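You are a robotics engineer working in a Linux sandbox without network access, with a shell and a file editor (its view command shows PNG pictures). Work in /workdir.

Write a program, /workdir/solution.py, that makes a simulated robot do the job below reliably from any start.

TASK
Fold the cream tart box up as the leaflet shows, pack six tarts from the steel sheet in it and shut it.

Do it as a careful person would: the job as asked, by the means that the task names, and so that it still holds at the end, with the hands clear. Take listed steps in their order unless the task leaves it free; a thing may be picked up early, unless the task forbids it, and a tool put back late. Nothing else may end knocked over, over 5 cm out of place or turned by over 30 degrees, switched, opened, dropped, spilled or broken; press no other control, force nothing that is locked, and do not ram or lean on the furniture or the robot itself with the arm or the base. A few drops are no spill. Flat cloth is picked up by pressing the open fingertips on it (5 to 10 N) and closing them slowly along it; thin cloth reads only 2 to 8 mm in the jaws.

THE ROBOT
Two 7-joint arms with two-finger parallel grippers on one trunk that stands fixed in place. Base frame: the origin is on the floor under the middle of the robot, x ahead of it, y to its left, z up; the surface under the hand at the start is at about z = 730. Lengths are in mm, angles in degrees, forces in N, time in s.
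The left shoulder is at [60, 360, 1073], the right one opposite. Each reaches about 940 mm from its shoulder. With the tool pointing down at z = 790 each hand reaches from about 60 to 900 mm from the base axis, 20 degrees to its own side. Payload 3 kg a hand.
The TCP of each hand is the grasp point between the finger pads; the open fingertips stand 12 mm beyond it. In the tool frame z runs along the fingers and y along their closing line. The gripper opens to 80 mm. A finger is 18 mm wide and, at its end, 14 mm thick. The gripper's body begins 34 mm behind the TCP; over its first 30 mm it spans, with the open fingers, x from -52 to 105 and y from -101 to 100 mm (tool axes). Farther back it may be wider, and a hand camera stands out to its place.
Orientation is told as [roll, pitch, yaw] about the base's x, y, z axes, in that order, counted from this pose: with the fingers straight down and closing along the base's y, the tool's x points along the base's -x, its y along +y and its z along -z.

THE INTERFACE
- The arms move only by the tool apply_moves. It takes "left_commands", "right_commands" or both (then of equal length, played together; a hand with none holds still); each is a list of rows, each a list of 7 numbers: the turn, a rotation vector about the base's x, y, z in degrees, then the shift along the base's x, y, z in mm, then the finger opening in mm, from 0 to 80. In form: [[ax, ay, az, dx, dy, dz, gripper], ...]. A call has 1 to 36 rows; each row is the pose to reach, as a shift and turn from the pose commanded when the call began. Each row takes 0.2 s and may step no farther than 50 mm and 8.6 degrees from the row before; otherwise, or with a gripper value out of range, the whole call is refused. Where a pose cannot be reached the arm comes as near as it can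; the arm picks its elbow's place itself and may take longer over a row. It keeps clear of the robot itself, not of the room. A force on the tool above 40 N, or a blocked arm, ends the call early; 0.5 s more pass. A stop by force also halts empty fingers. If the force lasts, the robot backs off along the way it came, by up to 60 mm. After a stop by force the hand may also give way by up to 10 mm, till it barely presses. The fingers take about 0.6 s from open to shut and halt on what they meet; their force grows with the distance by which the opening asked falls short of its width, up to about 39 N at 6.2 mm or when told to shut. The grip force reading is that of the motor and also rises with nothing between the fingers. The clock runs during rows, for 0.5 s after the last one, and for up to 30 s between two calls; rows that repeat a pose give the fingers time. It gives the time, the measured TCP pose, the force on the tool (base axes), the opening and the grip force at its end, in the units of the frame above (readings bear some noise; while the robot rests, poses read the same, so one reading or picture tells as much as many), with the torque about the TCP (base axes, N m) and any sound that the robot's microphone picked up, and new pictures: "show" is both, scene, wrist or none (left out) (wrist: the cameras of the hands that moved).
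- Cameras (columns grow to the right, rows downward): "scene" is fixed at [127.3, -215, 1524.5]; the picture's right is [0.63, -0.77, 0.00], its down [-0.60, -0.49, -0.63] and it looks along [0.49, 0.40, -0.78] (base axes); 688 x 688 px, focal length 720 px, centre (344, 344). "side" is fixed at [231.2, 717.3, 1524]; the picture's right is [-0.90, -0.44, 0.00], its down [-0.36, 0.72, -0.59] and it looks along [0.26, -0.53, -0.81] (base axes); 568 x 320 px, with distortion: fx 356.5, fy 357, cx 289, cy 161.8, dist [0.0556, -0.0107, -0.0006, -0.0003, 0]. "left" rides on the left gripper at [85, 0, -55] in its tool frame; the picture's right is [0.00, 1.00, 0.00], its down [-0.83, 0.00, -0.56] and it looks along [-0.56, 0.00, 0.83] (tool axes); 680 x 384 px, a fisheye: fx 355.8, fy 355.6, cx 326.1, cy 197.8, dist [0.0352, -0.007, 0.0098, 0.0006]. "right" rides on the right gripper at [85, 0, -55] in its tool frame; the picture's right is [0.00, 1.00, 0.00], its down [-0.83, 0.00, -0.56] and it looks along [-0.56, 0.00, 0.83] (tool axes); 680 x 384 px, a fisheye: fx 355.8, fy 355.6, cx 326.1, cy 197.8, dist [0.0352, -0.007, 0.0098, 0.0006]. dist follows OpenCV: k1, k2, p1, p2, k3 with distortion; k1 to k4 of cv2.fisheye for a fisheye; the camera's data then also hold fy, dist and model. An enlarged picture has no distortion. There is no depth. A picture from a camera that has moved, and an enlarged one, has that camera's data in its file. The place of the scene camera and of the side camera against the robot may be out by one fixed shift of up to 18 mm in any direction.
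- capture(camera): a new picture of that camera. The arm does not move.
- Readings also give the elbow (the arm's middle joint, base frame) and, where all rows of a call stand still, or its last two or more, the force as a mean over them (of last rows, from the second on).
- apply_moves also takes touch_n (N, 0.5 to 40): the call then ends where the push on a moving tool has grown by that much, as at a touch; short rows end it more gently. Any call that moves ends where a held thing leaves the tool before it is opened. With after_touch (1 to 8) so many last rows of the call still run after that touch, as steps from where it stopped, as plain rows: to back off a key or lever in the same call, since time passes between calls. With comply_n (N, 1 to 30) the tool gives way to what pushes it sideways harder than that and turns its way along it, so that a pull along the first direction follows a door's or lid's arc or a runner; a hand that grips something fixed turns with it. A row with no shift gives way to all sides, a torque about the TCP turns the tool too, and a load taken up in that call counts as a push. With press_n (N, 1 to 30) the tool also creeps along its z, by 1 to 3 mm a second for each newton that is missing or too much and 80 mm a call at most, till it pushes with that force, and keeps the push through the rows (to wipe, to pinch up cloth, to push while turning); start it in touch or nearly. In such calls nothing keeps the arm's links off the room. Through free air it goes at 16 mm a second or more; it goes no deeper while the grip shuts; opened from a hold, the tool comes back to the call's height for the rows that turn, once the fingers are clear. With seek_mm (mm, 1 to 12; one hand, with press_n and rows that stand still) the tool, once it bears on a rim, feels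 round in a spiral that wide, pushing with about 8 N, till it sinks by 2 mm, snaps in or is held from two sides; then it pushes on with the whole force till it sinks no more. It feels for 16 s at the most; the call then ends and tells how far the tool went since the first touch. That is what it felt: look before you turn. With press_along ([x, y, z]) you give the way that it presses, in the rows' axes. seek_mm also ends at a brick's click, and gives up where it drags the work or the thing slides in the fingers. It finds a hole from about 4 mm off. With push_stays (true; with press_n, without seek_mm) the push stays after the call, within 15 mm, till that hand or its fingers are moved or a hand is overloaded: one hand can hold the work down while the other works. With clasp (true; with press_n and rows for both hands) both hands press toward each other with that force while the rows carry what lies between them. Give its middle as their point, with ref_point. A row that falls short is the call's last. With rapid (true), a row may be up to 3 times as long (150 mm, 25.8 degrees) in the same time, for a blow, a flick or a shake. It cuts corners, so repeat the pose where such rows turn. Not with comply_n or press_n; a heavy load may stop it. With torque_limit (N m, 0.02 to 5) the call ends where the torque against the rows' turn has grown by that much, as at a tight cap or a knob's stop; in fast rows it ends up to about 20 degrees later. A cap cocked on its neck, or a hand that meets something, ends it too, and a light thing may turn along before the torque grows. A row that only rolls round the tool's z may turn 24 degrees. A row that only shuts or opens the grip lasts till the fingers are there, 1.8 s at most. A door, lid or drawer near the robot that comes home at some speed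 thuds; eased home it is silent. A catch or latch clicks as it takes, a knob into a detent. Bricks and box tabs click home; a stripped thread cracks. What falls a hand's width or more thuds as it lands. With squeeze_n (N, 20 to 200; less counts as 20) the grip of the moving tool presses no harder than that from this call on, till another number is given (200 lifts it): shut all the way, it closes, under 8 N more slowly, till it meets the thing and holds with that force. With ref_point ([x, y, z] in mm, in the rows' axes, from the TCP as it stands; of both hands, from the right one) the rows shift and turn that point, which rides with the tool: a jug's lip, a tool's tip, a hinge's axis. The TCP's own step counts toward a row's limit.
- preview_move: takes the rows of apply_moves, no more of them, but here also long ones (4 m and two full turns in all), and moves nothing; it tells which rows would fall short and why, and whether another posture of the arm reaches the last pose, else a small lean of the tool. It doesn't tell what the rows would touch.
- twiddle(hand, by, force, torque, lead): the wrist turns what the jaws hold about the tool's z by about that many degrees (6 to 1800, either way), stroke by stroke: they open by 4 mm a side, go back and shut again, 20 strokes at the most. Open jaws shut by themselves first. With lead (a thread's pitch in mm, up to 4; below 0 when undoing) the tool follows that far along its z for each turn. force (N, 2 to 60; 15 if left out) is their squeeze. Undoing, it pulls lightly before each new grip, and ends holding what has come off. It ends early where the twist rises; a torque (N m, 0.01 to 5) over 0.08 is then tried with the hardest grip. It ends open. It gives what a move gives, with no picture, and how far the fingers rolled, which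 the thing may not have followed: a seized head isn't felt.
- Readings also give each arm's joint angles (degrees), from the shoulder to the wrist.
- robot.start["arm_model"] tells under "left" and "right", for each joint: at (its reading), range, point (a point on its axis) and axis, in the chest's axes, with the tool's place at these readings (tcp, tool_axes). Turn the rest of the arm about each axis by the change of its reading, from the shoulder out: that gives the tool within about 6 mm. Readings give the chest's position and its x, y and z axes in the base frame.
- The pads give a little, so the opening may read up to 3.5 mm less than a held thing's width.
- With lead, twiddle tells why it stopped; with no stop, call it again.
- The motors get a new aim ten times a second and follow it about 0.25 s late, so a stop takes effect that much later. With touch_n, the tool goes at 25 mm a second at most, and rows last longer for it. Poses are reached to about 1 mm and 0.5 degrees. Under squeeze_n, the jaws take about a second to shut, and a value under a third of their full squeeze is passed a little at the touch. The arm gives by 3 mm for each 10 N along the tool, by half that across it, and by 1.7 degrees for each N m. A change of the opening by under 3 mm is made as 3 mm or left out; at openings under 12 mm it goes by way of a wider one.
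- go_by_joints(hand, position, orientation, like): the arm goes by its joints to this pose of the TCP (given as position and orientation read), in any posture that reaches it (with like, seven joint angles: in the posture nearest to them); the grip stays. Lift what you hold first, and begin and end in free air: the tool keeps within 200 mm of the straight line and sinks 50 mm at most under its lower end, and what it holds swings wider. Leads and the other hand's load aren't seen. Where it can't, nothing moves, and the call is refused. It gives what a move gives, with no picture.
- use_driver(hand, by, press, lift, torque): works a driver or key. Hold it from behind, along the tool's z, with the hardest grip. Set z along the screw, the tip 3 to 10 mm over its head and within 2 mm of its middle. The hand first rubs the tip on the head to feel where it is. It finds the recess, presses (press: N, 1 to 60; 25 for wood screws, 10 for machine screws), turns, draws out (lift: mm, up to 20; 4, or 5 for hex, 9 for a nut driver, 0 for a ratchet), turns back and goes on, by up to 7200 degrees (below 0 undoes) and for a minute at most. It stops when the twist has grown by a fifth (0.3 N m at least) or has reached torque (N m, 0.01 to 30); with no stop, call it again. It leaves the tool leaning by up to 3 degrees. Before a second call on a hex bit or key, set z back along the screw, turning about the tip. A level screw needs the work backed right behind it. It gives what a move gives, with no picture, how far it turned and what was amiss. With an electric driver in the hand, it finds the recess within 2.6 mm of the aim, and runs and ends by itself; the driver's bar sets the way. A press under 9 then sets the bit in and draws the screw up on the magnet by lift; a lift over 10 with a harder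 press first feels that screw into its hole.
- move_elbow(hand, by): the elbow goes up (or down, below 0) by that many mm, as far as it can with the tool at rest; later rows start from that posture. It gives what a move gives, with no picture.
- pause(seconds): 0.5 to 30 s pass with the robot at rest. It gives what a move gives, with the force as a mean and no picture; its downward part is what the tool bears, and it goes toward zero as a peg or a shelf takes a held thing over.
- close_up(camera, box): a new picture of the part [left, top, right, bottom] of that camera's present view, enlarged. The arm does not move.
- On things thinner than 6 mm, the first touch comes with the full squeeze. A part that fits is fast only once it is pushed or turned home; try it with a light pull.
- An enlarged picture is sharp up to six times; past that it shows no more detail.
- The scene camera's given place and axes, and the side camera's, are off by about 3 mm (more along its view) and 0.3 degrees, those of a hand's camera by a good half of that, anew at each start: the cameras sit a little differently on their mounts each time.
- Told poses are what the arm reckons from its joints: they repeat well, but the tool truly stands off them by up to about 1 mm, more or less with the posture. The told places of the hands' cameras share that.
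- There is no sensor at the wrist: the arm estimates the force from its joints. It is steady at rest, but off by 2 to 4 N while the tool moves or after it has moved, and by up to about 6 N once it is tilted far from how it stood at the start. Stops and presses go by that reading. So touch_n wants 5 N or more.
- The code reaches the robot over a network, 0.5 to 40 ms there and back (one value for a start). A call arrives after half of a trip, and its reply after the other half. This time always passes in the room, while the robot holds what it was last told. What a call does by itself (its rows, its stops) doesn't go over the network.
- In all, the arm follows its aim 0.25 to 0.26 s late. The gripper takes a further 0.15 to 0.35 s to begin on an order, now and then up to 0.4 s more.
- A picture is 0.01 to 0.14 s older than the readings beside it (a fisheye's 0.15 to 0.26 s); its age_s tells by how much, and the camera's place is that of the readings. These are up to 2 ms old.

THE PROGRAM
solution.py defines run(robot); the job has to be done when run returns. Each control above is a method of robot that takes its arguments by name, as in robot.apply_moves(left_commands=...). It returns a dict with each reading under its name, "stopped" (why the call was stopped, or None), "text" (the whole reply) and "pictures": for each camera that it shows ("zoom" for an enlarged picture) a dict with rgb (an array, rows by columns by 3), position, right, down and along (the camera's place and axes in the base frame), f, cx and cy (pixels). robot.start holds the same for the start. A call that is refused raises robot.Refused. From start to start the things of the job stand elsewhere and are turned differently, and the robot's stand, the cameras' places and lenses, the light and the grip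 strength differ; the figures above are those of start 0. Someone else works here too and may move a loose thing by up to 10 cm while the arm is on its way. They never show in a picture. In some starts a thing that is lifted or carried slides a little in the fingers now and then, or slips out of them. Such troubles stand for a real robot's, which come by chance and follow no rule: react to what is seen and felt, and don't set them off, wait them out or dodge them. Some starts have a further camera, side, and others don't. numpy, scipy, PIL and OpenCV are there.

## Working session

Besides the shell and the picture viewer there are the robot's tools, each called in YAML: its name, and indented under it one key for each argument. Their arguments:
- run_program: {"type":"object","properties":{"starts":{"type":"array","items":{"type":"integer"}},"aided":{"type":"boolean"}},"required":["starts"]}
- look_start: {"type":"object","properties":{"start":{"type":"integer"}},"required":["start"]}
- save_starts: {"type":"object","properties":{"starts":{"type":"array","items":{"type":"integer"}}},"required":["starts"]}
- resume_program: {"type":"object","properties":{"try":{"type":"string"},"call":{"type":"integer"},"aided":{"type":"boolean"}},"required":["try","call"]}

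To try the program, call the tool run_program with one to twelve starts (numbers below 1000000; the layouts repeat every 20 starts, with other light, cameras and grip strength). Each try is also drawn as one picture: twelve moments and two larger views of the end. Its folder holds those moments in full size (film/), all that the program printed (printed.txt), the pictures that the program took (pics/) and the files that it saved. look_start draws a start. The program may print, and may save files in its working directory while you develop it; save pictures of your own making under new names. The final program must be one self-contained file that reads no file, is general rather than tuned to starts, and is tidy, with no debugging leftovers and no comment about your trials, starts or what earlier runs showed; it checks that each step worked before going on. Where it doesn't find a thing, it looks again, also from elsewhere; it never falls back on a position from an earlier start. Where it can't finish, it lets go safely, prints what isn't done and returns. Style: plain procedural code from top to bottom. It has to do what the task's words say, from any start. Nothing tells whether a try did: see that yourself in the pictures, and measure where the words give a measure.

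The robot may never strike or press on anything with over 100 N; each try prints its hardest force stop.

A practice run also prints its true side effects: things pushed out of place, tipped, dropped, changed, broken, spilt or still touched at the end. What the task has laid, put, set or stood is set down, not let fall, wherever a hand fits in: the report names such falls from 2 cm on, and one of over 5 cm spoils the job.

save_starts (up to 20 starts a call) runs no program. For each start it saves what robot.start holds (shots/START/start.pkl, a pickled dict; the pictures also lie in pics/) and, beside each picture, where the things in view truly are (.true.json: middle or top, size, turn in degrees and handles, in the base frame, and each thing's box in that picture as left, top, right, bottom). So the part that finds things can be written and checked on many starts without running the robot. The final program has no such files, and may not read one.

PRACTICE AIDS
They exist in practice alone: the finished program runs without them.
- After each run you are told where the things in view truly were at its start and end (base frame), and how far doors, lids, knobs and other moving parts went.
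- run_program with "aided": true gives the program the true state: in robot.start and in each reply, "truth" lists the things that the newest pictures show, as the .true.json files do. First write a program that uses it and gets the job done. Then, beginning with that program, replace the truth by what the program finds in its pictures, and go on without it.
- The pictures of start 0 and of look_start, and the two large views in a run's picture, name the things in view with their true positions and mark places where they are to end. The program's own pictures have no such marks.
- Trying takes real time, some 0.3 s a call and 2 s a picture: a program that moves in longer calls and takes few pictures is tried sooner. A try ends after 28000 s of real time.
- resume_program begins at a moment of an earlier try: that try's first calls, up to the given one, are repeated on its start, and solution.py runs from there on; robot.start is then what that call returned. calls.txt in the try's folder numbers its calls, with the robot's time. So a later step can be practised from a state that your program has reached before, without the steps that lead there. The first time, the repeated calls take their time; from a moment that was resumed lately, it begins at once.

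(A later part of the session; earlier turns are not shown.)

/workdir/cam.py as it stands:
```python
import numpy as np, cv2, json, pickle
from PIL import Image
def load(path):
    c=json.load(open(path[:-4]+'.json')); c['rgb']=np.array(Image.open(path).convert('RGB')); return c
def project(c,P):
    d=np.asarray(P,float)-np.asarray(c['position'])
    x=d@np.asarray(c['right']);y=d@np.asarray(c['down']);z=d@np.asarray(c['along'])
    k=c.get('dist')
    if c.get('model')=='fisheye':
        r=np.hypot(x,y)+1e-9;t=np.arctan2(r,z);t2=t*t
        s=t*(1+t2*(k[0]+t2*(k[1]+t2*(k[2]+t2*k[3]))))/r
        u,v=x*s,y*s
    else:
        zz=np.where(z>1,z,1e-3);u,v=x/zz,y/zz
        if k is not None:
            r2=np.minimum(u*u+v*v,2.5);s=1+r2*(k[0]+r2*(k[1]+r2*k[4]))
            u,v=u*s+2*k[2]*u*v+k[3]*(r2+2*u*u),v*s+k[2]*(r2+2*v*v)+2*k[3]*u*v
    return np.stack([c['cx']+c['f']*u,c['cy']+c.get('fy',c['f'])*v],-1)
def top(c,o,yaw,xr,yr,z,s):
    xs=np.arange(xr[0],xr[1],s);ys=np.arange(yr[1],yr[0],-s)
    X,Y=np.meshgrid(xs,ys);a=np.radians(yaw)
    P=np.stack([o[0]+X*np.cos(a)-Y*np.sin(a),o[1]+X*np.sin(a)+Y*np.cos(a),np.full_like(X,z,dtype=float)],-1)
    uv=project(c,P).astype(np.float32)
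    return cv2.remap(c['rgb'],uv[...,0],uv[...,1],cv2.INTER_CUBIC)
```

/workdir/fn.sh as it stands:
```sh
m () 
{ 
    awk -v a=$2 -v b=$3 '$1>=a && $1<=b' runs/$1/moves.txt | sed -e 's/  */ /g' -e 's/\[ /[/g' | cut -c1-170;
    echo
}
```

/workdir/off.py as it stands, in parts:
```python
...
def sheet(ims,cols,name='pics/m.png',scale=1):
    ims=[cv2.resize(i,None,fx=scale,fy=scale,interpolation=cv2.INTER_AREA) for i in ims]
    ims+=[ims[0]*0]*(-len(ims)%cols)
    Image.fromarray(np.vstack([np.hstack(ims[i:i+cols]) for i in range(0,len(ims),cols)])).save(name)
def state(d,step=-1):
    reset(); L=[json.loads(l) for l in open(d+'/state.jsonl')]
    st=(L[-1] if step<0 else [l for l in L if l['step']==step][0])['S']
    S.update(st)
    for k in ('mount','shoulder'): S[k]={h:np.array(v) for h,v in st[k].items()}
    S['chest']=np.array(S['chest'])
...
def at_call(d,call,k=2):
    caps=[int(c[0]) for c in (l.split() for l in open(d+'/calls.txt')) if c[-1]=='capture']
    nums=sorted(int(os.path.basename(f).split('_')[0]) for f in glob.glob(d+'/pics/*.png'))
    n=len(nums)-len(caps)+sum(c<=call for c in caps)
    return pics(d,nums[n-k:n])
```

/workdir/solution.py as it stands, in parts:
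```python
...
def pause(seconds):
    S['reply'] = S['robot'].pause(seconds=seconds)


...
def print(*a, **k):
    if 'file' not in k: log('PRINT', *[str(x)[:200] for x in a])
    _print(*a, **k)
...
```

```bash
cd /workdir; ls runs/123_start161/pics | tail -8; grep -n 'tarts in\|NOT HELD' runs/123_start161/log.txt | cut -c1-330 | head -12; for d in runs/12[013]*; do awk -v d=${d#runs/} '{g="";for(i=1;i<=NF;i++) if($i ~ /^g[0-9]/) g=$i; if($3=="with_tart" && p=="pick_tart") {s=s" "g; n=1} else if(n==1){s=s">"g; n=0}; p=$3} END{print d, s}' $d/moves.txt | cut -c1-220; done
```

```text
800_left.json
800_left.png
801_right.json
801_right.png
802_right.json
802_right.png
804_right.json
804_right.png
151: 430   863   tarts in [] out [[478.0, -55.0], [546.0, -29.0], [614.0, -3.0], [452.0, 14.0], [520.0, 40.0], [588.0, 66.0]] TRUE [[587.0, 66.0, 744.0], [451.0, 14.0, 744.0], [477.0, -55.0, 744.0], [545.0, -29.0, 744.0], [519.0, 40.0, 744.0], [613.0, -4.0, 744.0]]
166: 466   904   tarts in [[-47.0, 26.0]] out [[478.0, -55.0], [546.0, -29.0], [614.0, -3.0], [452.0, 14.0], [520.0, 40.0]] TRUE [[425.0, 240.0, 743.0], [451.0, 14.0, 744.0], [477.0, -55.0, 744.0], [545.0, -29.0, 744.0], [519.0, 40.0, 744.0], [613.0, -4.0, 744.0]]
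180: 495   936   tarts in [[-47.0, 26.0], [0.0, 27.0]] out [[478.0, -55.0], [546.0, -29.0], [614.0, -3.0], [452.0, 14.0]] TRUE [[425.0, 240.0, 743.0], [471.0, 254.0, 743.0], [477.0, -55.0, 744.0], [545.0, -29.0, 744.0], [451.0, 14.0, 744.0], [613.0, -4.0, 744.0]]
194: 524   969   tarts in [[-47.0, 26.0], [1.0, 27.0], [47.0, 27.0]] out [[478.0, -54.0], [546.0, -29.0], [614.0, -3.0]] TRUE [[425.0, 240.0, 743.0], [471.0, 254.0, 743.0], [516.0, 266.0, 743.0], [545.0, -29.0, 744.0], [477.0, -55.0, 744.0], [613.0, -4.0, 744.0]]
199: 535   982   NOT HELD [[425.0, 240.0, 743.0], [471.0, 254.0, 743.0], [516.0, 266.0, 743.0], [545.0, -29.0, 744.0], [477.0, -55.0, 744.0], [614.0, -3.0, 744.0]]
200: 537   982   NOT HELD [[425.0, 240.0, 743.0], [471.0, 254.0, 743.0], [516.0, 266.0, 743.0], [545.0, -29.0, 744.0], [477.0, -55.0, 744.0], [614.0, -3.0, 744.0]]
205: 546   996   tarts in [[-47.0, 26.0], [1.0, 27.0], [47.0, 27.0]] out [[478.0, -55.0], [546.0, -29.0], [614.0, -3.0]] TRUE [[425.0, 240.0, 743.0], [471.0, 254.0, 743.0], [516.0, 266.0, 743.0], [545.0, -29.0, 744.0], [477.0, -55.0, 744.0], [614.0, -3.0, 744.0]]
210: 557  1009   NOT HELD [[425.0, 240.0, 743.0], [471.0, 254.0, 743.0], [516.0, 266.0, 743.0], [545.0, -29.0, 744.0], [477.0, -55.0, 744.0], [615.0, -2.0, 744.0]]
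211: 559  1010   NOT HELD [[425.0, 240.0, 743.0], [471.0, 254.0, 743.0], [516.0, 266.0, 743.0], [545.0, -29.0, 744.0], [477.0, -55.0, 744.0], [615.0, -2.0, 744.0]]
216: 567  1021   tarts in [[-47.0, 26.0], [1.0, 26.0], [47.0, 27.0]] out [[478.0, -55.0], [546.0, -30.0], [615.0, -3.0]] TRUE [[425.0, 240.0, 743.0], [471.0, 254.0, 743.0], [516.0, 266.0, 743.0], [545.0, -29.0, 744.0], [477.0, -55.0, 744.0], [615.0, -2.0, 744.0]]
221: 578  1034   NOT HELD [[425.0, 240.0, 743.0], [471.0, 254.0, 743.0], [516.0, 266.0, 743.0], [545.0, -29.0, 744.0], [477.0, -55.0, 744.0], [615.0, -1.0, 744.0]]
222: 580  1035   NOT HELD [[425.0, 240.0, 743.0], [471.0, 254.0, 743.0], [516.0, 266.0, 743.0], [545.0, -29.0, 744.0], [477.0, -55.0, 744.0], [615.0, -1.0, 744.0]]
120_start43  g39.9/1.6>g39.9/0.9 g39.1/1.8>g38.9/0.8 g40.1/0.6>g40.1/0.8 g40.3/0.9>g40.1/0.1 g40.1/1.3>g40.1/0.3 g40.1/1.0>g39.9/0.6
120_start44  g40.3/0.8>g40.0/1.1 g40.3/0.7>g50.3/0.0 g35.1/10.5>g50.3/0.0 g36.3/12.3>g40.0/0.9 g40.3/1.0>g40.0/0.3 g40.3/0.2>g50.3/0.0 g40.3/0.1>g50.3/0.0 g36.3/11.9>g40.0/0.3 g40.3/0.9>g40.0/0.9 g40.3/1.0>g50.3/0.1 g34.
120_start45  g40.3/1.5>g50.2/0.0 g37.7/3.3>g39.5/0.8 g37.7/4.5>g39.8/0.7 g40.3/0.9>g50.2/0.1 g37.2/2.6>g40.6/0.9 g39.8/0.4>g39.8/0.3 g40.3/0.8>g50.2/0.0 g38.2/5.7>g39.8/0.8 g40.0/0.9>g39.8/0.6 g39.8/0.6>g39.8/0.9 g40.3/1
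120_start48  g38.6/1.3>g38.6/1.5 g40.2/0.7>g50.2/0.0 g38.3/1.5>g38.3/1.8 g40.2/0.9>g50.2/0.0 g38.3/0.7>g38.3/1.2 g38.6/1.4>g38.6/1.1 g38.6/1.8>g38.6/1.4 g39.7/1.2>g39.7/1.0
120_start51  g38.9/2.2>g38.9/1.3 g38.9/1.5>g38.9/1.5 g38.9/1.6>g38.6/1.1 g39.8/0.9>g39.8/0.0 g38.9/1.5>g38.6/1.2 g39.8/1.0>g39.8/0.9
120_start52  g40.3/1.3>g40.0/0.6 g37.8/2.9>g41.4/0.7 g39.2/12.1>g40.0/0.8 g40.3/1.1>g50.0/0.0 g39.2/6.8>g40.0/0.3 g40.3/1.3>g50.0/0.1 g40.3/0.1>g50.4/0.0 g38.9/1.8>g38.5/1.3 g39.2/0.6>g38.9/0.9 g40.3/0.9>g50.0/0.0 g40.0/
120_start53  g40.1/0.1>g40.0/0.0 g40.5/1.0>g40.1/0.6 g40.0/0.1>g40.0/0.4 g40.5/0.9>g40.1/1.0 g40.6/1.1>g50.3/0.2 g39.4/1.7>g39.3/1.2 g40.5/0.8>g50.3/0.0 g39.8/8.5>g50.0/0.1 g40.5/1.0>g40.3/0.6
120_start57  g40.1/1.2>g40.1/0.6 g40.1/0.5>g40.1/0.6 g40.3/1.4>g50.2/0.0 g37.2/3.1>g39.6/8.0 g38.6/1.3>g38.6/1.0 g40.3/1.2>g40.1/1.1 g40.3/0.5>g50.2/0.1 g38.4/1.6>g38.4/1.5 g40.1/0.5>g40.1/0.3
120_start58 
120_start59 
121_start140  g38.6/1.7>g38.6/1.1 g38.6/1.5>g38.6/1.4 g40.0/0.7>g40.0/1.1 g38.6/1.4>g38.6/1.4 g39.1/1.3>g38.9/1.2 g38.9/1.8>g38.9/1.4 g40.0/0.6>g40.0/0.1
121_start141  g40.0/0.7>g40.0/1.0 g40.3/0.9>g50.2/0.0 g38.6/1.7>g38.6/1.2 g40.0/0.2>g39.7/0.7 g38.6/1.6>g38.6/1.3 g37.4/2.4>g40.6/1.4 g39.7/1.2>g39.7/0.7
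121_start142  g40.6/1.7>g50.2/0.1 g39.4/1.4>g39.1/0.9 g40.3/1.0>g40.0/0.9 g40.6/1.4>g50.2/0.1 g39.1/1.5>g38.9/1.5 g39.1/1.5>g38.9/0.8 g40.0/1.2>g40.0/1.0 g40.3/1.3>g50.2/0.1 g34.2/8.7>g40.3/0.9 g40.0/0.8>g40.0/0.8
121_start146  g40.3/0.6>g40.1/0.6 g40.1/0.8>g40.1/0.6 g40.3/1.6>g40.1/0.9 g39.3/2.0>g39.0/1.2 g40.0/1.6>g39.8/0.6 g40.3/1.1>g40.1/0.8
121_start147  g40.5/1.1>g50.3/0.0 g34.2/9.3>g39.9/0.9 g33.5/8.6>g40.2/0.2 g38.5/1.6>g38.4/1.2 g34.0/9.0>g39.8/0.4 g40.3/1.1>g50.3/0.0 g39.3/1.8>g39.2/1.2 g40.3/0.6>g50.3/0.0 g36.0/13.8>g40.0/0.6 g40.2/1.1>g40.0/0.7
121_start149 
121_start150  g39.1/1.8>g39.1/1.0 g40.1/1.5>g40.1/0.9 g39.9/0.5>g39.9/0.7 g37.4/2.6>g49.8/0.0 g39.9/0.6>g39.9/0.8 g38.9/1.4>g38.9/1.5 g40.1/0.3>g40.1/0.8
121_start154  g39.0/1.5>g38.8/1.5 g33.6/8.4>g40.2/0.8 g33.6/9.1>g40.2/0.7 g36.4/16.4>g40.0/0.6 g39.2/1.3>g38.8/1.5 g39.2/1.2>g39.0/1.3 g40.4/0.6>g50.4/0.0 g36.4/16.3>g50.2/0.1 g40.2/0.5>g40.2/1.2
121_start155  g40.3/1.1>g50.3/0.0 g38.5/1.6>g38.5/1.7 g38.5/1.3>g38.5/1.4 g40.0/0.7>g40.0/0.8 g38.9/1.5>g38.9/1.6 g40.0/0.9>g40.0/0.6 g38.5/0.9>g38.5/2.0
121_start156  g40.8/1.6>g50.4/0.0 g35.6/12.7>g49.6/0.0 g40.0/1.2>g40.0/0.5 g40.4/1.4>g40.0/0.7 g40.4/1.8>g40.0/0.7 g40.4/1.2>g40.0/1.1 g40.4/1.1>g50.4/0.0 g39.2/6.4>g50.4/0.0 g39.2/1.3>g39.2/0.9 g40.0/0.6>g40.0/1.1
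121_start158  g40.5/1.4>g50.2/0.0 g34.0/9.8>g40.5/0.9 g40.2/1.4>g50.2/0.1 g38.1/3.6>g50.2/0.1 g38.9/2.7>g38.3/1.2 g40.2/1.4>g40.0/0.9 g33.2/8.2>g39.7/0.6 g40.2/0.9>g50.2/0.1 g40.5/0.7>g50.2/0.1 g38.9/1.4>g38.9/1.4 g39.7/
121_start159  g40.3/0.6>g50.2/0.1 g39.0/1.6>g39.0/1.1 g40.3/0.0>g50.2/0.1 g38.7/1.8>g38.5/1.8 g39.8/1.1>g39.8/0.9 g40.0/0.7>g40.0/0.7 g40.3/0.9>g50.2/0.1 g38.5/1.6>g38.5/1.5 g40.3/0.9>g50.2/0.0 g39.0/1.1>g39.0/1.4
123_start160  g40.3/1.5>g40.0/1.2 g39.1/1.2>g39.1/1.2 g40.2/0.8>g40.0/0.3 g40.0/1.5>g40.0/0.8 g33.7/8.0>g40.5/0.4 g40.3/1.5>g40.0/0.5
123_start161  g40.4/0.9>g50.2/0.0 g37.2/3.0>g40.4/0.8 g38.5/1.5>g38.4/1.7 g40.0/0.9>g40.0/0.4 g39.9/0.4>g39.9/0.6 g34.8/19.3>g39.8/0.1 g39.8/0.0>g39.8/0.0 g39.8/0.0>g39.8/0.1 g39.8/0.1>g39.8/0.1 g39.8/0.0>g39.8/0.1 g40.0
123_start162 
123_start163  g40.3/0.8>g50.2/0.1 g37.8/4.1>g49.5/0.2 g39.8/0.9>g39.6/0.4 g38.9/1.6>g38.7/0.5 g40.0/1.0>g40.0/1.0 g40.0/1.3>g40.0/0.8 g39.8/0.5>g39.8/1.2 g40.5/1.3>g50.2/0.1 g38.3/4.7>g50.4/0.1 g38.5/1.8>g33.0/8.4 g40.0/
123_start164  g39.5/0.2>g39.5/0.1 g40.7/1.1>g50.2/0.1 g37.6/2.9>g39.9/0.6 g40.3/1.2>g50.2/0.1 g37.6/3.2>g40.7/0.4 g39.9/0.6>g39.9/1.0 g40.3/0.6>g50.2/0.0 g36.9/21.1>g39.5/0.1 g39.9/0.3>g39.9/0.3
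123_start165  g39.8/0.9>g39.8/0.9 g39.9/0.8>g39.8/0.5 g33.4/9.2>g40.3/0.7 g35.9/16.6>g40.1/0.6 g39.0/0.9>g39.0/1.4 g39.8/1.3>g39.8/0.6 g40.3/1.3>g40.1/1.5
123_start168  g39.7/1.1>g39.7/0.3 g40.0/0.9>g40.0/1.2 g40.2/0.6>g50.2/0.1 g40.2/0.9>g50.2/0.0 g38.3/1.5>g38.3/1.6 g40.2/1.0>g50.2/0.1 g40.2/0.5>g50.2/0.0 g38.3/1.9>g38.3/1.6 g40.2/0.9>g50.2/0.1 g40.2/0.0>g50.2/0.1 g38.6/
123_start169  g40.0/1.6>g40.0/0.5 g40.0/0.1>g40.0/0.3 g40.0/0.8>g40.0/1.2 g40.3/1.2>g50.2/0.1 g39.0/2.7>g38.7/1.3 g38.7/1.9>g38.7/1.1 g40.3/0.8>g50.2/0.1 g37.8/20.8>g39.7/1.1
123_start171  g39.4/1.8>g38.9/1.3 g40.1/0.6>g40.1/0.8 g40.1/1.1>g40.0/0.6 g40.1/1.3>g40.1/0.8 g40.1/1.6>g40.0/0.8 g40.6/0.9>g39.8/0.9
123_start172  g39.8/1.2>g39.8/0.9 g39.8/1.2>g39.8/0.9 g39.6/1.4>g39.6/0.6 g39.8/1.0>g39.8/0.4 g40.0/0.6>g40.0/0.5 g40.3/1.0>g50.2/0.0 g37.2/3.2>g40.5/0.6 g38.5/0.9>g38.5/1.9
123_start173  g40.1/0.6>g40.1/0.9 g40.3/1.1>g50.2/0.1 g37.9/5.0>g50.4/0.0 g38.6/1.6>g38.4/1.3 g40.1/1.6>g40.1/0.7 g40.1/0.6>g39.8/0.7 g40.1/1.2>g40.1/0.5 g37.7/3.4>g50.4/0.1 g39.6/0.0>g39.6/0.3 g39.8/0.0>g39.8/0.8
123_start177  g40.1/1.0>g40.1/0.7 g38.8/1.0>g38.8/1.2 g40.1/0.9>g40.1/0.7 g39.1/1.3>g39.1/1.5 g40.1/0.8>g40.1/1.0 g40.5/0.5>g40.1/0.7
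```

```bash
cd /workdir; cat > t_grip.py <<'EOF'
import time, numpy as np
def run(robot):
    out = open('log.txt', 'w')
    def row(g, dz=0): return [0, 0, 0, 0, 0, dz, g]
    def trace(r, t0):
        seq = [(r['time'] - t0, r['right_finger_gap'], r['right_finger_force'])]
        for _ in range(16):
            time.sleep(0.08)
            r = robot.preview_move(right_commands=[row(40)])
            if 'right_finger_gap' not in r:
                r = robot.pause(seconds=0.5)
                seq.append((r['time'] - t0, r['right_finger_gap'], r['right_finger_force']))
                r = robot.pause(seconds=0.5)
                seq.append((r['time'] - t0, r['right_finger_gap'], r['right_finger_force']))
                break
            seq.append((r['time'] - t0, r['right_finger_gap'], r['right_finger_force']))
        s = ''; last = None
        for t, g, f in seq:
            if last is None or abs(g - last) > 0.25: s += ' %.2f:%.1f/%.1f' % (t, g, f)
            last = g
        return s + ' end %.1f/%.1f' % seq[-1][1:]
    for name, rows, back in (('moving', [row(40, 1.0)], -1.0), ('steps moving', [row(46, 0.5), row(43, 1.0), row(40, 1.5)], -1.5), ('only', [row(40)], 0)):
        for k in range(10):
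            robot.apply_moves(right_commands=[row(50)])
            r = robot.pause(seconds=1)
            print(name, trace(robot.apply_moves(right_commands=rows), r['time']), file=out, flush=True)
            robot.apply_moves(right_commands=[row(50)])
            if back: robot.apply_moves(right_commands=[row(50, back)])
EOF
cp t_grip.py solution.py
```

```text
(no output)
```

resume_program:
  try: "123_start161"
  call: 528
  aided: true

```text
start 161: the program ran to its end; ended at 1191 s after 230 calls; force stops 1, the hardest at 40 N; side effects: none; picture: runs/124_start161/film.png
truly, at the start (base frame, mm): cream tart box middle [488.0, 308.0, 731.0], turned 43.0 degrees; tart middle [587.0, 66.0, 744.0], turned -149.0 degrees; cream tart box inside top [487.0, 309.0, 733.0], turned 43.0 degrees; tart middle [451.0, 14.0, 744.0], turned 111.0 degrees; tart middle [477.0, -55.0, 744.0], turned 136.0 degrees; tart middle [545.0, -29.0, 744.0], turned -174.0 degrees; tart middle [519.0, 40.0, 744.0], turned 161.0 degrees; tart middle [613.0, -4.0, 744.0], turned -124.0 degrees; leaflet middle [765.0, 373.0, 863.0], turned -91.0 degrees; cream tart box right side middle [572.0, 385.0, 731.0], turned to 0.0 degrees (shut 90.0, open 0.0); cream tart box right back ear middle [505.0, 458.0, 731.0], turned to 0.0 degrees (shut 90.0, open 0.0); cream tart box right front ear middle [641.0, 310.0, 731.0], turned to -0.0 degrees (shut 90.0, open 0.0); basket middle [505.0, -275.0, 748.0], turned -90.0 degrees; cream tart box back wall middle [421.0, 381.0, 731.0], turned to -0.0 degrees (shut 90.0, open 0.0); cream tart box front wall middle [555.0, 235.0, 731.0], turned to -0.0 degrees (shut 90.0, open 0.0); steel sheet middle [532.0, 5.0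, 734.0], turned -69.0 degrees
truly, at the end (base frame, mm): cream tart box middle [477.0, 227.0, 731.0], turned 15.0 degrees; tart middle [425.0, 240.0, 743.0], turned -149.0 degrees; cream tart box inside top [477.0, 228.0, 733.0], turned 15.0 degrees; tart middle [471.0, 254.0, 743.0], turned 161.0 degrees; tart middle [516.0, 266.0, 743.0], turned 111.0 degrees; tart middle [545.0, -29.0, 744.0], turned -174.0 degrees; tart middle [477.0, -55.0, 744.0], turned 136.0 degrees; tart middle [614.0, -3.0, 744.0], turned -126.0 degrees; steel sheet middle [532.0, 5.0, 734.0], turned -69.0 degrees; cream tart box right front ear middle [557.0, 172.0, 754.0], turned to 89.6 degrees (shut 90.0, open 0.0); cream tart box front wall middle [497.0, 152.0, 754.0], turned to 89.4 degrees (shut 90.0, open 0.0); cream tart box wall top middle [497.0, 156.0, 777.0], turned to 86.2 degrees (shut 90.0, open 0.0); cream tart box inner wall middle [496.0, 159.0, 755.0], turned to 92.9 degrees (shut 90.0, open 0.0); cream tart box left front ear middle [436.0, 139.0, 754.0], turned to 89.6 degrees (shut 90.0, open 0.0); cream tart box right side middle [565.0, 251.0, 754.0], turned to 89.9 degrees (shut 90.0, open 0.0); cream tart box lid flap middle [420.0, 435.0, 869.0], turned to 66.4 degrees (shut 90.0, open 0.0)
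truly, parts that move: cream tart box right side turns from 90 (shut) to 0 (open) degrees: 0 at the start, 0 to 143.9 on the way, 89.9 at the end; cream tart box right back ear turns from 90 (shut) to 0 (open) degrees: 0 at the start, -22 to 148.5 on the way, 88 at the end; cream tart box right front ear turns from 90 (shut) to 0 (open) degrees: -0 at the start, -22 to 154.3 on the way, 89.6 at the end; cream tart box back wall turns from 90 (shut) to 0 (open) degrees: -0 at the start, -0.4 to 38.8 on the way, 38.7 at the end; cream tart box front wall turns from 90 (shut) to 0 (open) degrees: -0 at the start, -0 to 90.6 on the way, 89.4 at the end; cream tart box right lid wing turns from 90 (shut) to 0 (open) degrees: 0 at the start, 0 to 153 on the way, 91.2 at the end; cream tart box lid turns from 90 (shut) to 0 (open) degrees: -0 at the start, -0.1 to 14.4 on the way, 1.2 at the end; cream tart box left back ear turns from 90 (shut) to 0 (open) degrees: 0 at the start, -27.8 to 153.1 on the way, 90.4 at the end
```

```bash
cd /workdir; cat runs/124*/log.txt
```

```text
moving  1.20:32.2/7.8 2.40:40.5/0.0 end 40.5/0.2
moving  1.30:40.5/0.0 end 40.5/0.1
moving  1.20:40.5/0.0 end 40.5/0.1
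moving  1.20:40.5/0.1 end 40.5/0.1
moving  1.20:40.5/0.0 end 40.5/0.1
moving  1.20:40.5/0.1 end 40.5/0.1
moving  1.20:40.5/0.1 end 40.5/0.0
moving  1.30:40.5/0.2 end 40.5/0.0
moving  1.30:40.5/0.1 end 40.5/0.1
moving  1.20:40.5/0.1 end 40.5/0.0
steps moving  2.00:39.6/0.6 end 39.6/0.2
steps moving  1.90:39.6/0.3 end 39.6/0.5
steps moving  1.60:39.8/0.4 end 39.8/0.3
steps moving  1.10:39.8/0.1 end 39.8/0.6
steps moving  1.30:39.8/0.7 end 39.8/0.4
steps moving  1.10:39.9/0.3 end 39.9/0.2
steps moving  1.60:39.9/0.8 end 39.9/0.4
steps moving  1.10:39.9/0.7 end 39.9/0.4
steps moving  1.40:39.9/0.1 end 39.9/0.1
steps moving  1.40:39.9/0.2 end 39.9/0.1
only  1.00:39.9/0.2 end 39.9/0.1
only  1.10:39.9/0.0 end 39.9/0.1
only  1.10:39.9/0.1 end 39.9/0.0
only  1.20:39.9/0.0 end 39.9/0.1
only  1.00:39.9/0.0 end 39.9/0.0
only  0.90:39.9/0.0 end 39.9/0.0
only  1.10:39.9/0.0 end 39.9/0.0
only  1.20:39.9/0.1 end 39.9/0.0
only  1.10:39.9/0.1 end 39.9/0.0
only  0.90:39.9/0.0 end 39.9/0.1
```

```bash
cd /workdir; cat > t17a.py <<'EOF'
import glob,re,collections
T=collections.defaultdict(list)
for d in sorted(glob.glob('runs/12[013]*')+glob.glob('runs/11*')):
    try: L=[l.split() for l in open(d+'/moves.txt')]
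    except: continue
    for a,b in zip(L,L[1:]):
        if a[2]=='pick_tart' and b[2]=='with_tart':
            g=lambda w:[tuple(map(float,x[1:].split('/'))) for x in w if re.match(r'g\d',x)][-1]
            if '161' in d and int(a[0])>530: continue
            T[g(a)[0]].append((g(b)[0],g(b)[1],round(float(b[1])-float(a[1]),1)))
for k in sorted(T):
    v=T[k]; print(k,len(v),'plain',sum(x[0]>=39.4 and x[1]<2.5 for x in v),'mean %.2f'%(sum(x[0] for x in v if x[0]>=39.4 and x[1]<2.5)/max(1,sum(x[0]>=39.4 and x[1]<2.5 for x in v))),'38-39.4',sum(38.2<x[0]<39.4 and x[1]<2.8 for x in v),'deep',' '.join('%.0f/%.0f@%.1f'%x for x in v if x[0]<=38.2 or x[1]>=2.8))
import numpy as np
A=np.array(sum(T.values(),[]))
for name,m in (('plain',(A[:,0]>=39.4)&(A[:,1]<2.5)),('mid',(A[:,0]>38.2)&(A[:,0]<39.4)&(A[:,1]<2.8))):
    print(name,sorted(collections.Counter(A[m,2].tolist()).items()))
EOF
python3 t17a.py
```

```text
48.8 1 plain 1 mean 40.30 38-39.4 0 deep 
48.9 2 plain 2 mean 40.30 38-39.4 0 deep 
49.0 1 plain 0 mean 0.00 38-39.4 1 deep 
49.1 1 plain 1 mean 40.30 38-39.4 0 deep 
49.5 7 plain 7 mean 39.83 38-39.4 0 deep 
49.6 24 plain 24 mean 40.01 38-39.4 0 deep 
49.7 17 plain 17 mean 39.93 38-39.4 0 deep 
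49.8 11 plain 11 mean 40.09 38-39.4 0 deep 
49.9 32 plain 29 mean 40.24 38-39.4 3 deep 
50.0 52 plain 41 mean 40.29 38-39.4 6 deep 39/7@1.2 34/8@1.3 34/9@1.2 34/8@1.3 33/9@1.2
50.1 4 plain 0 mean 0.00 38-39.4 3 deep 34/9@1.1
50.2 60 plain 16 mean 40.27 38-39.4 20 deep 38/3@1.4 38/4@1.1 37/3@1.3 38/6@1.2 37/3@1.4 38/4@1.1 37/3@1.1 37/2@1.3 34/9@1.2 36/16@0.9 34/10@1.2 38/4@1.1 33/8@1.2 37/3@1.3 35/19@0.9 38/4@1.1 38/5@1.2 38/3@1.4 38/3@1.2 37/21@1.1 38/21@0.9 37/3@1.1 38/5@1.1 38/3@1.2
50.3 20 plain 3 mean 39.70 38-39.4 7 deep 35/10@1.1 36/12@0.9 36/12@1.0 35/9@1.5 39/17@1.1 40/8@0.9 34/9@1.4 34/9@1.1 36/14@0.9 36/17@0.9
50.4 23 plain 3 mean 39.93 38-39.4 14 deep 38/3@1.3 39/12@1.1 37/3@1.4 36/16@0.9 36/13@1.1 39/6@1.1
50.5 3 plain 1 mean 39.50 38-39.4 2 deep 
51.1 1 plain 1 mean 40.40 38-39.4 0 deep 
51.7 1 plain 1 mean 39.90 38-39.4 0 deep 
plain [(0.9, 32), (1.0, 15), (1.1, 49), (1.2, 30), (1.3, 11), (1.4, 9), (1.5, 1), (1.6, 1), (1.7, 2), (1.8, 2), (1.9, 3), (2.0, 3)]
mid [(0.9, 3), (1.0, 4), (1.1, 18), (1.2, 14), (1.3, 12), (1.4, 4), (1.5, 1)]
```

```bash
cd /workdir; cat > t_grip.py <<'EOF'
import time, numpy as np
def run(robot):
    out = open('log.txt', 'w')
    def row(g, dz=0): return [0, 0, 0, 0, 0, dz, g]
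    def seq(name, gs):
        s = name + ':'
        for g in gs:
            gl = g if isinstance(g, list) else [g]
            robot.apply_moves(right_commands=[row(x) for x in gl])
            r = robot.pause(seconds=1)
            s += ' %s%+.1f' % ('>'.join('%g' % x for x in gl), r['right_finger_gap'] - gl[-1])
        print(s, file=out, flush=True)
    print(sorted(robot.preview_move(right_commands=[row(40)])), file=out)
    robot.apply_moves(right_commands=[row(50, 20), row(50, 40)])
    seq('plain', [50, 40, 50, 60, 50, 70, 50, 80, 50, 40, 30, 40, 50, 45, 40, 44, 48, 52])
    seq('fine', [50.1, 40.1, 50.2, 40.2, 50.3, 40.3, 50.4, 40.4, 50.5, 40.5, 50.6, 40.6, 50.7, 40.7, 50.8, 40.8, 50.9, 40.9])
    seq('small', [50, 49, 48, 47, 46, 45, 50, 40, 50, 52, 50, 40, 50, 53, 50, 47, 50, 40])
    seq('shut', [0, 50, 40, 50, 0, 50, 40, 50, 80, 50, 40, 80, 50, 40])
    seq('multi', [[56, 53, 50], 40, 50, [46, 43, 40], 50, 40, [60, 50], 40, [70, 60, 50], 40, [44, 50], 40, [60, 60, 50], 40, [60, 60, 60, 50], 40, [60, 50], 40, [60, 50], 40])
EOF
cp t_grip.py solution.py
```

```text
(no output)
```

resume_program:
  try: "123_start161"
  call: 528

```text
start 161: the program ran to its end; ended at 1211 s after 178 calls; force stops 0; side effects: none; picture: runs/125_start161/film.png
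truly, at the start (base frame, mm): cream tart box middle [488.0, 308.0, 731.0], turned 43.0 degrees; tart middle [587.0, 66.0, 744.0], turned -149.0 degrees; cream tart box inside top [487.0, 309.0, 733.0], turned 43.0 degrees; tart middle [451.0, 14.0, 744.0], turned 111.0 degrees; tart middle [477.0, -55.0, 744.0], turned 136.0 degrees; tart middle [545.0, -29.0, 744.0], turned -174.0 degrees; tart middle [519.0, 40.0, 744.0], turned 161.0 degrees; tart middle [613.0, -4.0, 744.0], turned -124.0 degrees; leaflet middle [765.0, 373.0, 863.0], turned -91.0 degrees; cream tart box right side middle [572.0, 385.0, 731.0], turned to 0.0 degrees (shut 90.0, open 0.0); cream tart box right back ear middle [505.0, 458.0, 731.0], turned to 0.0 degrees (shut 90.0, open 0.0); cream tart box right front ear middle [641.0, 310.0, 731.0], turned to -0.0 degrees (shut 90.0, open 0.0); basket middle [505.0, -275.0, 748.0], turned -90.0 degrees; cream tart box back wall middle [421.0, 381.0, 731.0], turned to -0.0 degrees (shut 90.0, open 0.0); cream tart box front wall middle [555.0, 235.0, 731.0], turned to -0.0 degrees (shut 90.0, open 0.0); steel sheet middle [532.0, 5.0, 734.0], turned -69.0 degrees
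truly, at the end (base frame, mm): cream tart box middle [477.0, 227.0, 731.0], turned 15.0 degrees; tart middle [425.0, 240.0, 743.0], turned -149.0 degrees; cream tart box inside top [477.0, 228.0, 733.0], turned 15.0 degrees; tart middle [471.0, 254.0, 743.0], turned 161.0 degrees; tart middle [516.0, 266.0, 743.0], turned 111.0 degrees; tart middle [545.0, -29.0, 744.0], turned -174.0 degrees; tart middle [477.0, -55.0, 744.0], turned 136.0 degrees; tart middle [613.0, -4.0, 744.0], turned -124.0 degrees; steel sheet middle [532.0, 5.0, 734.0], turned -69.0 degrees; cream tart box front wall middle [497.0, 152.0, 754.0], turned to 89.4 degrees (shut 90.0, open 0.0); cream tart box wall top middle [497.0, 156.0, 777.0], turned to 86.2 degrees (shut 90.0, open 0.0); cream tart box inner wall middle [496.0, 159.0, 755.0], turned to 92.9 degrees (shut 90.0, open 0.0); cream tart box right side middle [565.0, 251.0, 754.0], turned to 89.9 degrees (shut 90.0, open 0.0); cream tart box lid flap middle [420.0, 435.0, 869.0], turned to 66.4 degrees (shut 90.0, open 0.0); basket middle [505.0, -275.0, 748.0], turned -90.0 degrees; cream tart box left side middle [389.0, 202.0, 754.0], turned to 90.0 degrees (shut 90.0, open 0.0)
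truly, parts that move: cream tart box right side turns from 90 (shut) to 0 (open) degrees: 0 at the start, 0 to 89.9 on the way, 89.9 at the end; cream tart box right back ear turns from 90 (shut) to 0 (open) degrees: 0 at the start, 0 to 0 on the way, 0 at the end; cream tart box right front ear turns from 90 (shut) to 0 (open) degrees: -0 at the start, -0 to -0 on the way, -0 at the end; cream tart box back wall turns from 90 (shut) to 0 (open) degrees: -0 at the start, -0 to -0 on the way, -0 at the end; cream tart box front wall turns from 90 (shut) to 0 (open) degrees: -0 at the start, -0 to 89.4 on the way, 89.4 at the end; cream tart box wall top turns from 90 (shut) to 0 (open) degrees: 86.2 at the start, 86.2 to 86.2 on the way, 86.2 at the end; cream tart box inner wall turns from 90 (shut) to 0 (open) degrees: 92.9 at the start, 92.9 to 92.9 on the way, 92.9 at the end; cream tart box lid flap turns from 90 (shut) to 0 (open) degrees: 66.4 at the start, 66.4 to 66.4 on the way, 66.4 at the end
```

```bash
cd /workdir; cat runs/125*/log.txt
```

```text
['every row is in reach', 'pictures', 'stopped', 'text']
plain: 50+0.2 40+0.2 50+0.2 60+0.1 50+0.2 70+0.2 50+0.2 80+0.0 50-0.1 40+0.0 30+0.0 40+0.0 50-0.1 45+0.0 40+0.0 44-0.1 48+0.0 52+0.0
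fine: 50.1-1.1 40.1-0.1 50.2-0.3 40.2-0.2 50.3-0.4 40.3-0.3 50.4-0.5 40.4-0.4 50.5-0.6 40.5-0.5 50.6+0.4 40.6+0.3 50.7+0.3 40.7+0.2 50.8+0.2 40.8+0.1 50.9+0.1 40.9+0.0
small: 50-0.1 49+0.9 48-1.1 47-0.1 46+0.9 45-1.1 50-0.1 40+0.0 50-0.1 52+0.9 50-0.1 40+0.0 50-0.1 53-0.1 50-0.1 47-0.1 50-0.1 40+0.0
shut: 0+0.0 50-0.1 40-0.1 50-0.1 0+0.0 50-0.2 40-0.2 50-0.2 80-0.2 50-0.2 40-0.2 80-0.2 50-0.2 40-0.2
multi: 56>53>50-0.2 40-0.2 50-0.2 46>43>40-0.2 50-0.2 40-0.2 60>50-0.2 40-0.2 70>60>50-0.2 40-0.2 44>50-0.2 40-0.2 60>60>50-0.2 40-0.2 60>60>60>50-0.2 40-0.2 60>50-0.2 40-0.2 60>50-0.2 40-0.2
```

```bash
cd /workdir; . fn.sh; m 123_start173 536 600 | sed 's/L\*\? \[[^|]*|//' ; grep -n 'tarts in\|NOT HELD\|located\|PRINT' runs/123_start173/log.txt | awk '$2>=536 && $2<=606' | cut -c1-330
```

```text
536 958.4 with_tart  R* [-168.3 -383.9 8.7] F [0.4 -0.1 0.6] g39.6/0.0 tl -0 ey -291 | 
538 961.9 with_tart  R* [-168. -384. 37.2] F [-0.3 -1. -0.1] g39.6/0.3 tl -0 ey -299 | 
539 965.8 with_tart  R* [-60.5 -124.4 57.8] F [0.1 -0.1 -0.1] g39.6/0.1 tl 1 ey -191 | 
543 966.8 with_tart  R* [-60.4 -124.5 57.6] F [-0.1 -0.2 -0.2] g39.6/0.1 tl 1 ey -191 | 
545 968.7 let_go  R* [-60.1 -124.3 90.5] F [0.3 0.9 -0.1] g39.6/0.0 tl -0 ey -199 | 
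546 972.2 go  R* [-45.1 -57.9 279.7] F [-0.7 -0.2 0. ] g79.7/0.1 tl -3 ey -207 | 
549 976.4 go  R* [-223.2 -372.6 250. ] F [0.1 -0.4 -0.5] g79.7/0.1 tl 7 ey -402 | 
552 981.6 go  R* [-0.3 -0.2 219.7] F [-1.3 0. -0.9] g79.7/0.1 tl 8 ey -177 | 
555 986.5 go  R* [-228.2 -295.6 279.4] F [-0.7 -1. -0.5] g79.7/0.1 tl 4 ey -394 | 
558 993.5 go  R* [-74.7 -134.2 44.4] F [-0.5 0.8 1. ] g49.7/0.0 tl 6 ey -217 | 
560 995.3 pick_tart  R* [-69.1 -135.7 8.8] F [0. -0.9 0.1] g49.7/0.0 tl 6 ey -205 | 
561 996.0 pick_tart  R* [-69. -135.9 9.1] F [0.1 -1. 0.2] g49.7/0.1 tl 6 ey -206 | 
562 997.1 with_tart  R* [-69. -135.9 9.2] F [0.1 -1. 0.3] g39.8/0.0 tl 6 ey -206 | 
564 1000.6 with_tart  R* [-69.3 -136.5 37.4] F [-0.6 0.2 -0.6] g39.8/0.8 tl 6 ey -212 | 
565 1001.8 with_tart  R* [-60.1 -126. 58.3] F [-0.1 -1. -1.5] g39.8/0.5 tl 6 ey -211 | 
569 1004.5 with_tart  R* [45.9 -22.5 57.8] F [-0.6 -0.7 0.3] g39.6/0.1 tl 9 ey -147 | 
572 1005.5 with_tart  R* [46.2 -22.7 58.2] F [-0.6 -0.6 0.3] g39.6/0.0 tl 9 ey -148 | 
574 1008.2 with_tart  R* [-68.7 -136. 58.7] F [0.9 0.3 -1.1] g39.6/0.0 tl 6 ey -220 | 
575 1010.5 with_tart  R* [-69.5 -136.5 9.1] F [0. -0.8 0.7] g39.6/0.1 tl 6 ey -206 | 
576 1011.8 set_down  R* [-69.4 -136.6 9.2] F [0.2 -0.4 0.6] g44.6/0.0 tl 7 ey -206 | 
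577 1013.3 set_down  R* [-69.3 -136.1 77.5] F [-1. 0.9 -1.2] g44.6/0.1 tl 6 ey -224 | 
578 1015.1 let_go  R* [-69.5 -135.9 89.3] F [-1.1 -0.3 -0.9] g44.6/0.0 tl 6 ey -227 | 
579 1018.6 go  R* [-44.9 -58.6 280.2] F [0.1 -0.4 -0.2] g79.9/0.0 tl 3 ey -224 | 
582 1022.8 go  R* [-322.2 -366. 250.5] F [0.6 0.6 -0.8] g79.9/0.0 tl 3 ey -379 | 
584 1027.3 go  R* [0.4 -0.6 219.6] F [-0.4 -0.2 -0.9] g79.9/0.0 tl 6 ey -134 | 
586 1031.2 go  R* [-311.9 -290.8 279.8] F [0.8 -0.2 0.1] g79.9/0.1 tl 3 ey -390 | 
588 1035.1 go  R* [-373.9 -452.5 280.1] F [0.7 0.2 -0.6] g79.9/0.1 tl 19 ey -463 | 
591 1041.5 go  R* [-69. -46. 280.] F [-0.6 0.9 -0.7] g79.9/0.1 tl 11 ey -212 | 
595 1046.9 go  R* [-320.9 -368.2 249.9] F [-0.3 -0.2 -1.9] g79.9/0.0 tl 4 ey -387 | 
598 1052.4 go  R* [-0.5 -0. 219.7] F [-0.6 -0.4 -0.2] g79.9/0.0 tl 9 ey -136 | 
600 1056.3 go  R* [-311.1 -292.4 280.1] F [-1.3 -0.5 -0.2] g79.9/0.1 tl -0 ey -375 | 

207: 542   966   NOT HELD [[474.0, 210.0, 743.0], [517.0, 226.0, 743.0], [561.0, 241.0, 743.0], [490.0, 163.0, 743.0], [533.0, 179.0, 743.0], [506.0, 50.0, 740.0]]
208: 544   967   NOT HELD [[474.0, 210.0, 743.0], [517.0, 226.0, 743.0], [561.0, 241.0, 743.0], [490.0, 163.0, 743.0], [533.0, 179.0, 743.0], [506.0, 50.0, 740.0]]
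209: 544   967 PRINT Trouble: the tart has slipped
212: 548   972   located moved 0.9 (527.3 199.2 20.1) ls=89 lbe=86 lfe=86 rs=89 rbe=86 rfe=86 fw=89 wt=84 iw=95 lw=91 rw=90 tuck=66 bw=39 lid=3 | TRUE (527 199 20 t0) fw=89 wt=85 lfe=90 iw=94 ls=89 lw=92 tuck=68 lid=3 lbe=87 rfe=90 bw=38 rw=91 rs=90 rbe=91
213: 557   988   tarts in [[-48.0, -21.0], [-3.0, -21.0], [-47.0, 28.0], [-2.0, 28.0], [46.0, 28.0]] out [[503.0, 47.0]] TRUE [[474.0, 210.0, 743.0], [517.0, 226.0, 743.0], [561.0, 241.0, 743.0], [490.0, 163.0, 743.0], [533.0, 179.0, 743.0], [506.0, 50.0, 740.0]]
220: 577  1013 PRINT Trouble: the box seems to have moved
223: 581  1019   located moved 65.6 (530.8 253.0 31.2) ls=89 lbe=86 lfe=86 rs=89 rbe=86 rfe=86 fw=89 wt=84 iw=95 lw=91 rw=92 tuck=68 bw=37 lid=3 | TRUE (530 254 31 t0) fw=89 wt=85 lfe=90 iw=94 ls=89 lw=92 tuck=68 lid=2 lbe=87 rfe=90 bw=38 rw=91 rs=90 rbe=91
224: 590  1037   tarts in [[-49.0, -21.0], [-3.0, -21.0], [-47.0, 27.0], [-2.0, 28.0], [45.0, 28.0]] out [] TRUE [[476.0, 254.0, 743.0], [515.0, 278.0, 743.0], [555.0, 301.0, 743.0], [500.0, 210.0, 743.0], [540.0, 234.0, 743.0], [616.0, 197.0, 749.0]]
227: 594  1043   located moved 1.1 (530.1 253.9 31.1) ls=89 lbe=86 lfe=86 rs=89 rbe=86 rfe=86 fw=89 wt=84 iw=95 lw=91 rw=92 tuck=68 bw=37 lid=3 | TRUE (530 254 31 t0) fw=89 wt=85 lfe=90 iw=94 ls=89 lw=92 tuck=68 lid=2 lbe=87 rfe=90 bw=37 rw=91 rs=90 rbe=91
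228: 604  1062   tarts in [[-48.0, -22.0], [-4.0, -23.0], [-47.0, 26.0], [-2.0, 27.0], [45.0, 26.0]] out [] TRUE [[476.0, 254.0, 743.0], [515.0, 278.0, 743.0], [555.0, 301.0, 743.0], [500.0, 210.0, 743.0], [540.0, 234.0, 743.0], [616.0, 197.0, 749.0]]
```

```bash
cd /workdir; cat > t17b.py <<'EOF'
from off import *
d='runs/123_start173'; state(d,12)
caps=[int(c[0]) for c in (l.split() for l in open(d+'/calls.txt')) if c[-1]=='capture' and 550<int(c[0])<606]
print(caps)
ims=[]
for c in caps:
    v=at_call(d,c,1)[0]
    if v['hand']=='right':
        im=v['pic']['rgb'].copy(); cv2.putText(im,str(c),(10,30),0,1,(255,0,0),2); ims.append(im)
sheet(ims[:12],3,scale=0.75)
EOF
python3 t17b.py
```

```text
[551, 554, 557, 559, 566, 567, 568, 570, 571, 573, 580, 581, 583, 585, 587, 590, 593, 594, 597, 599, 601, 604]
```

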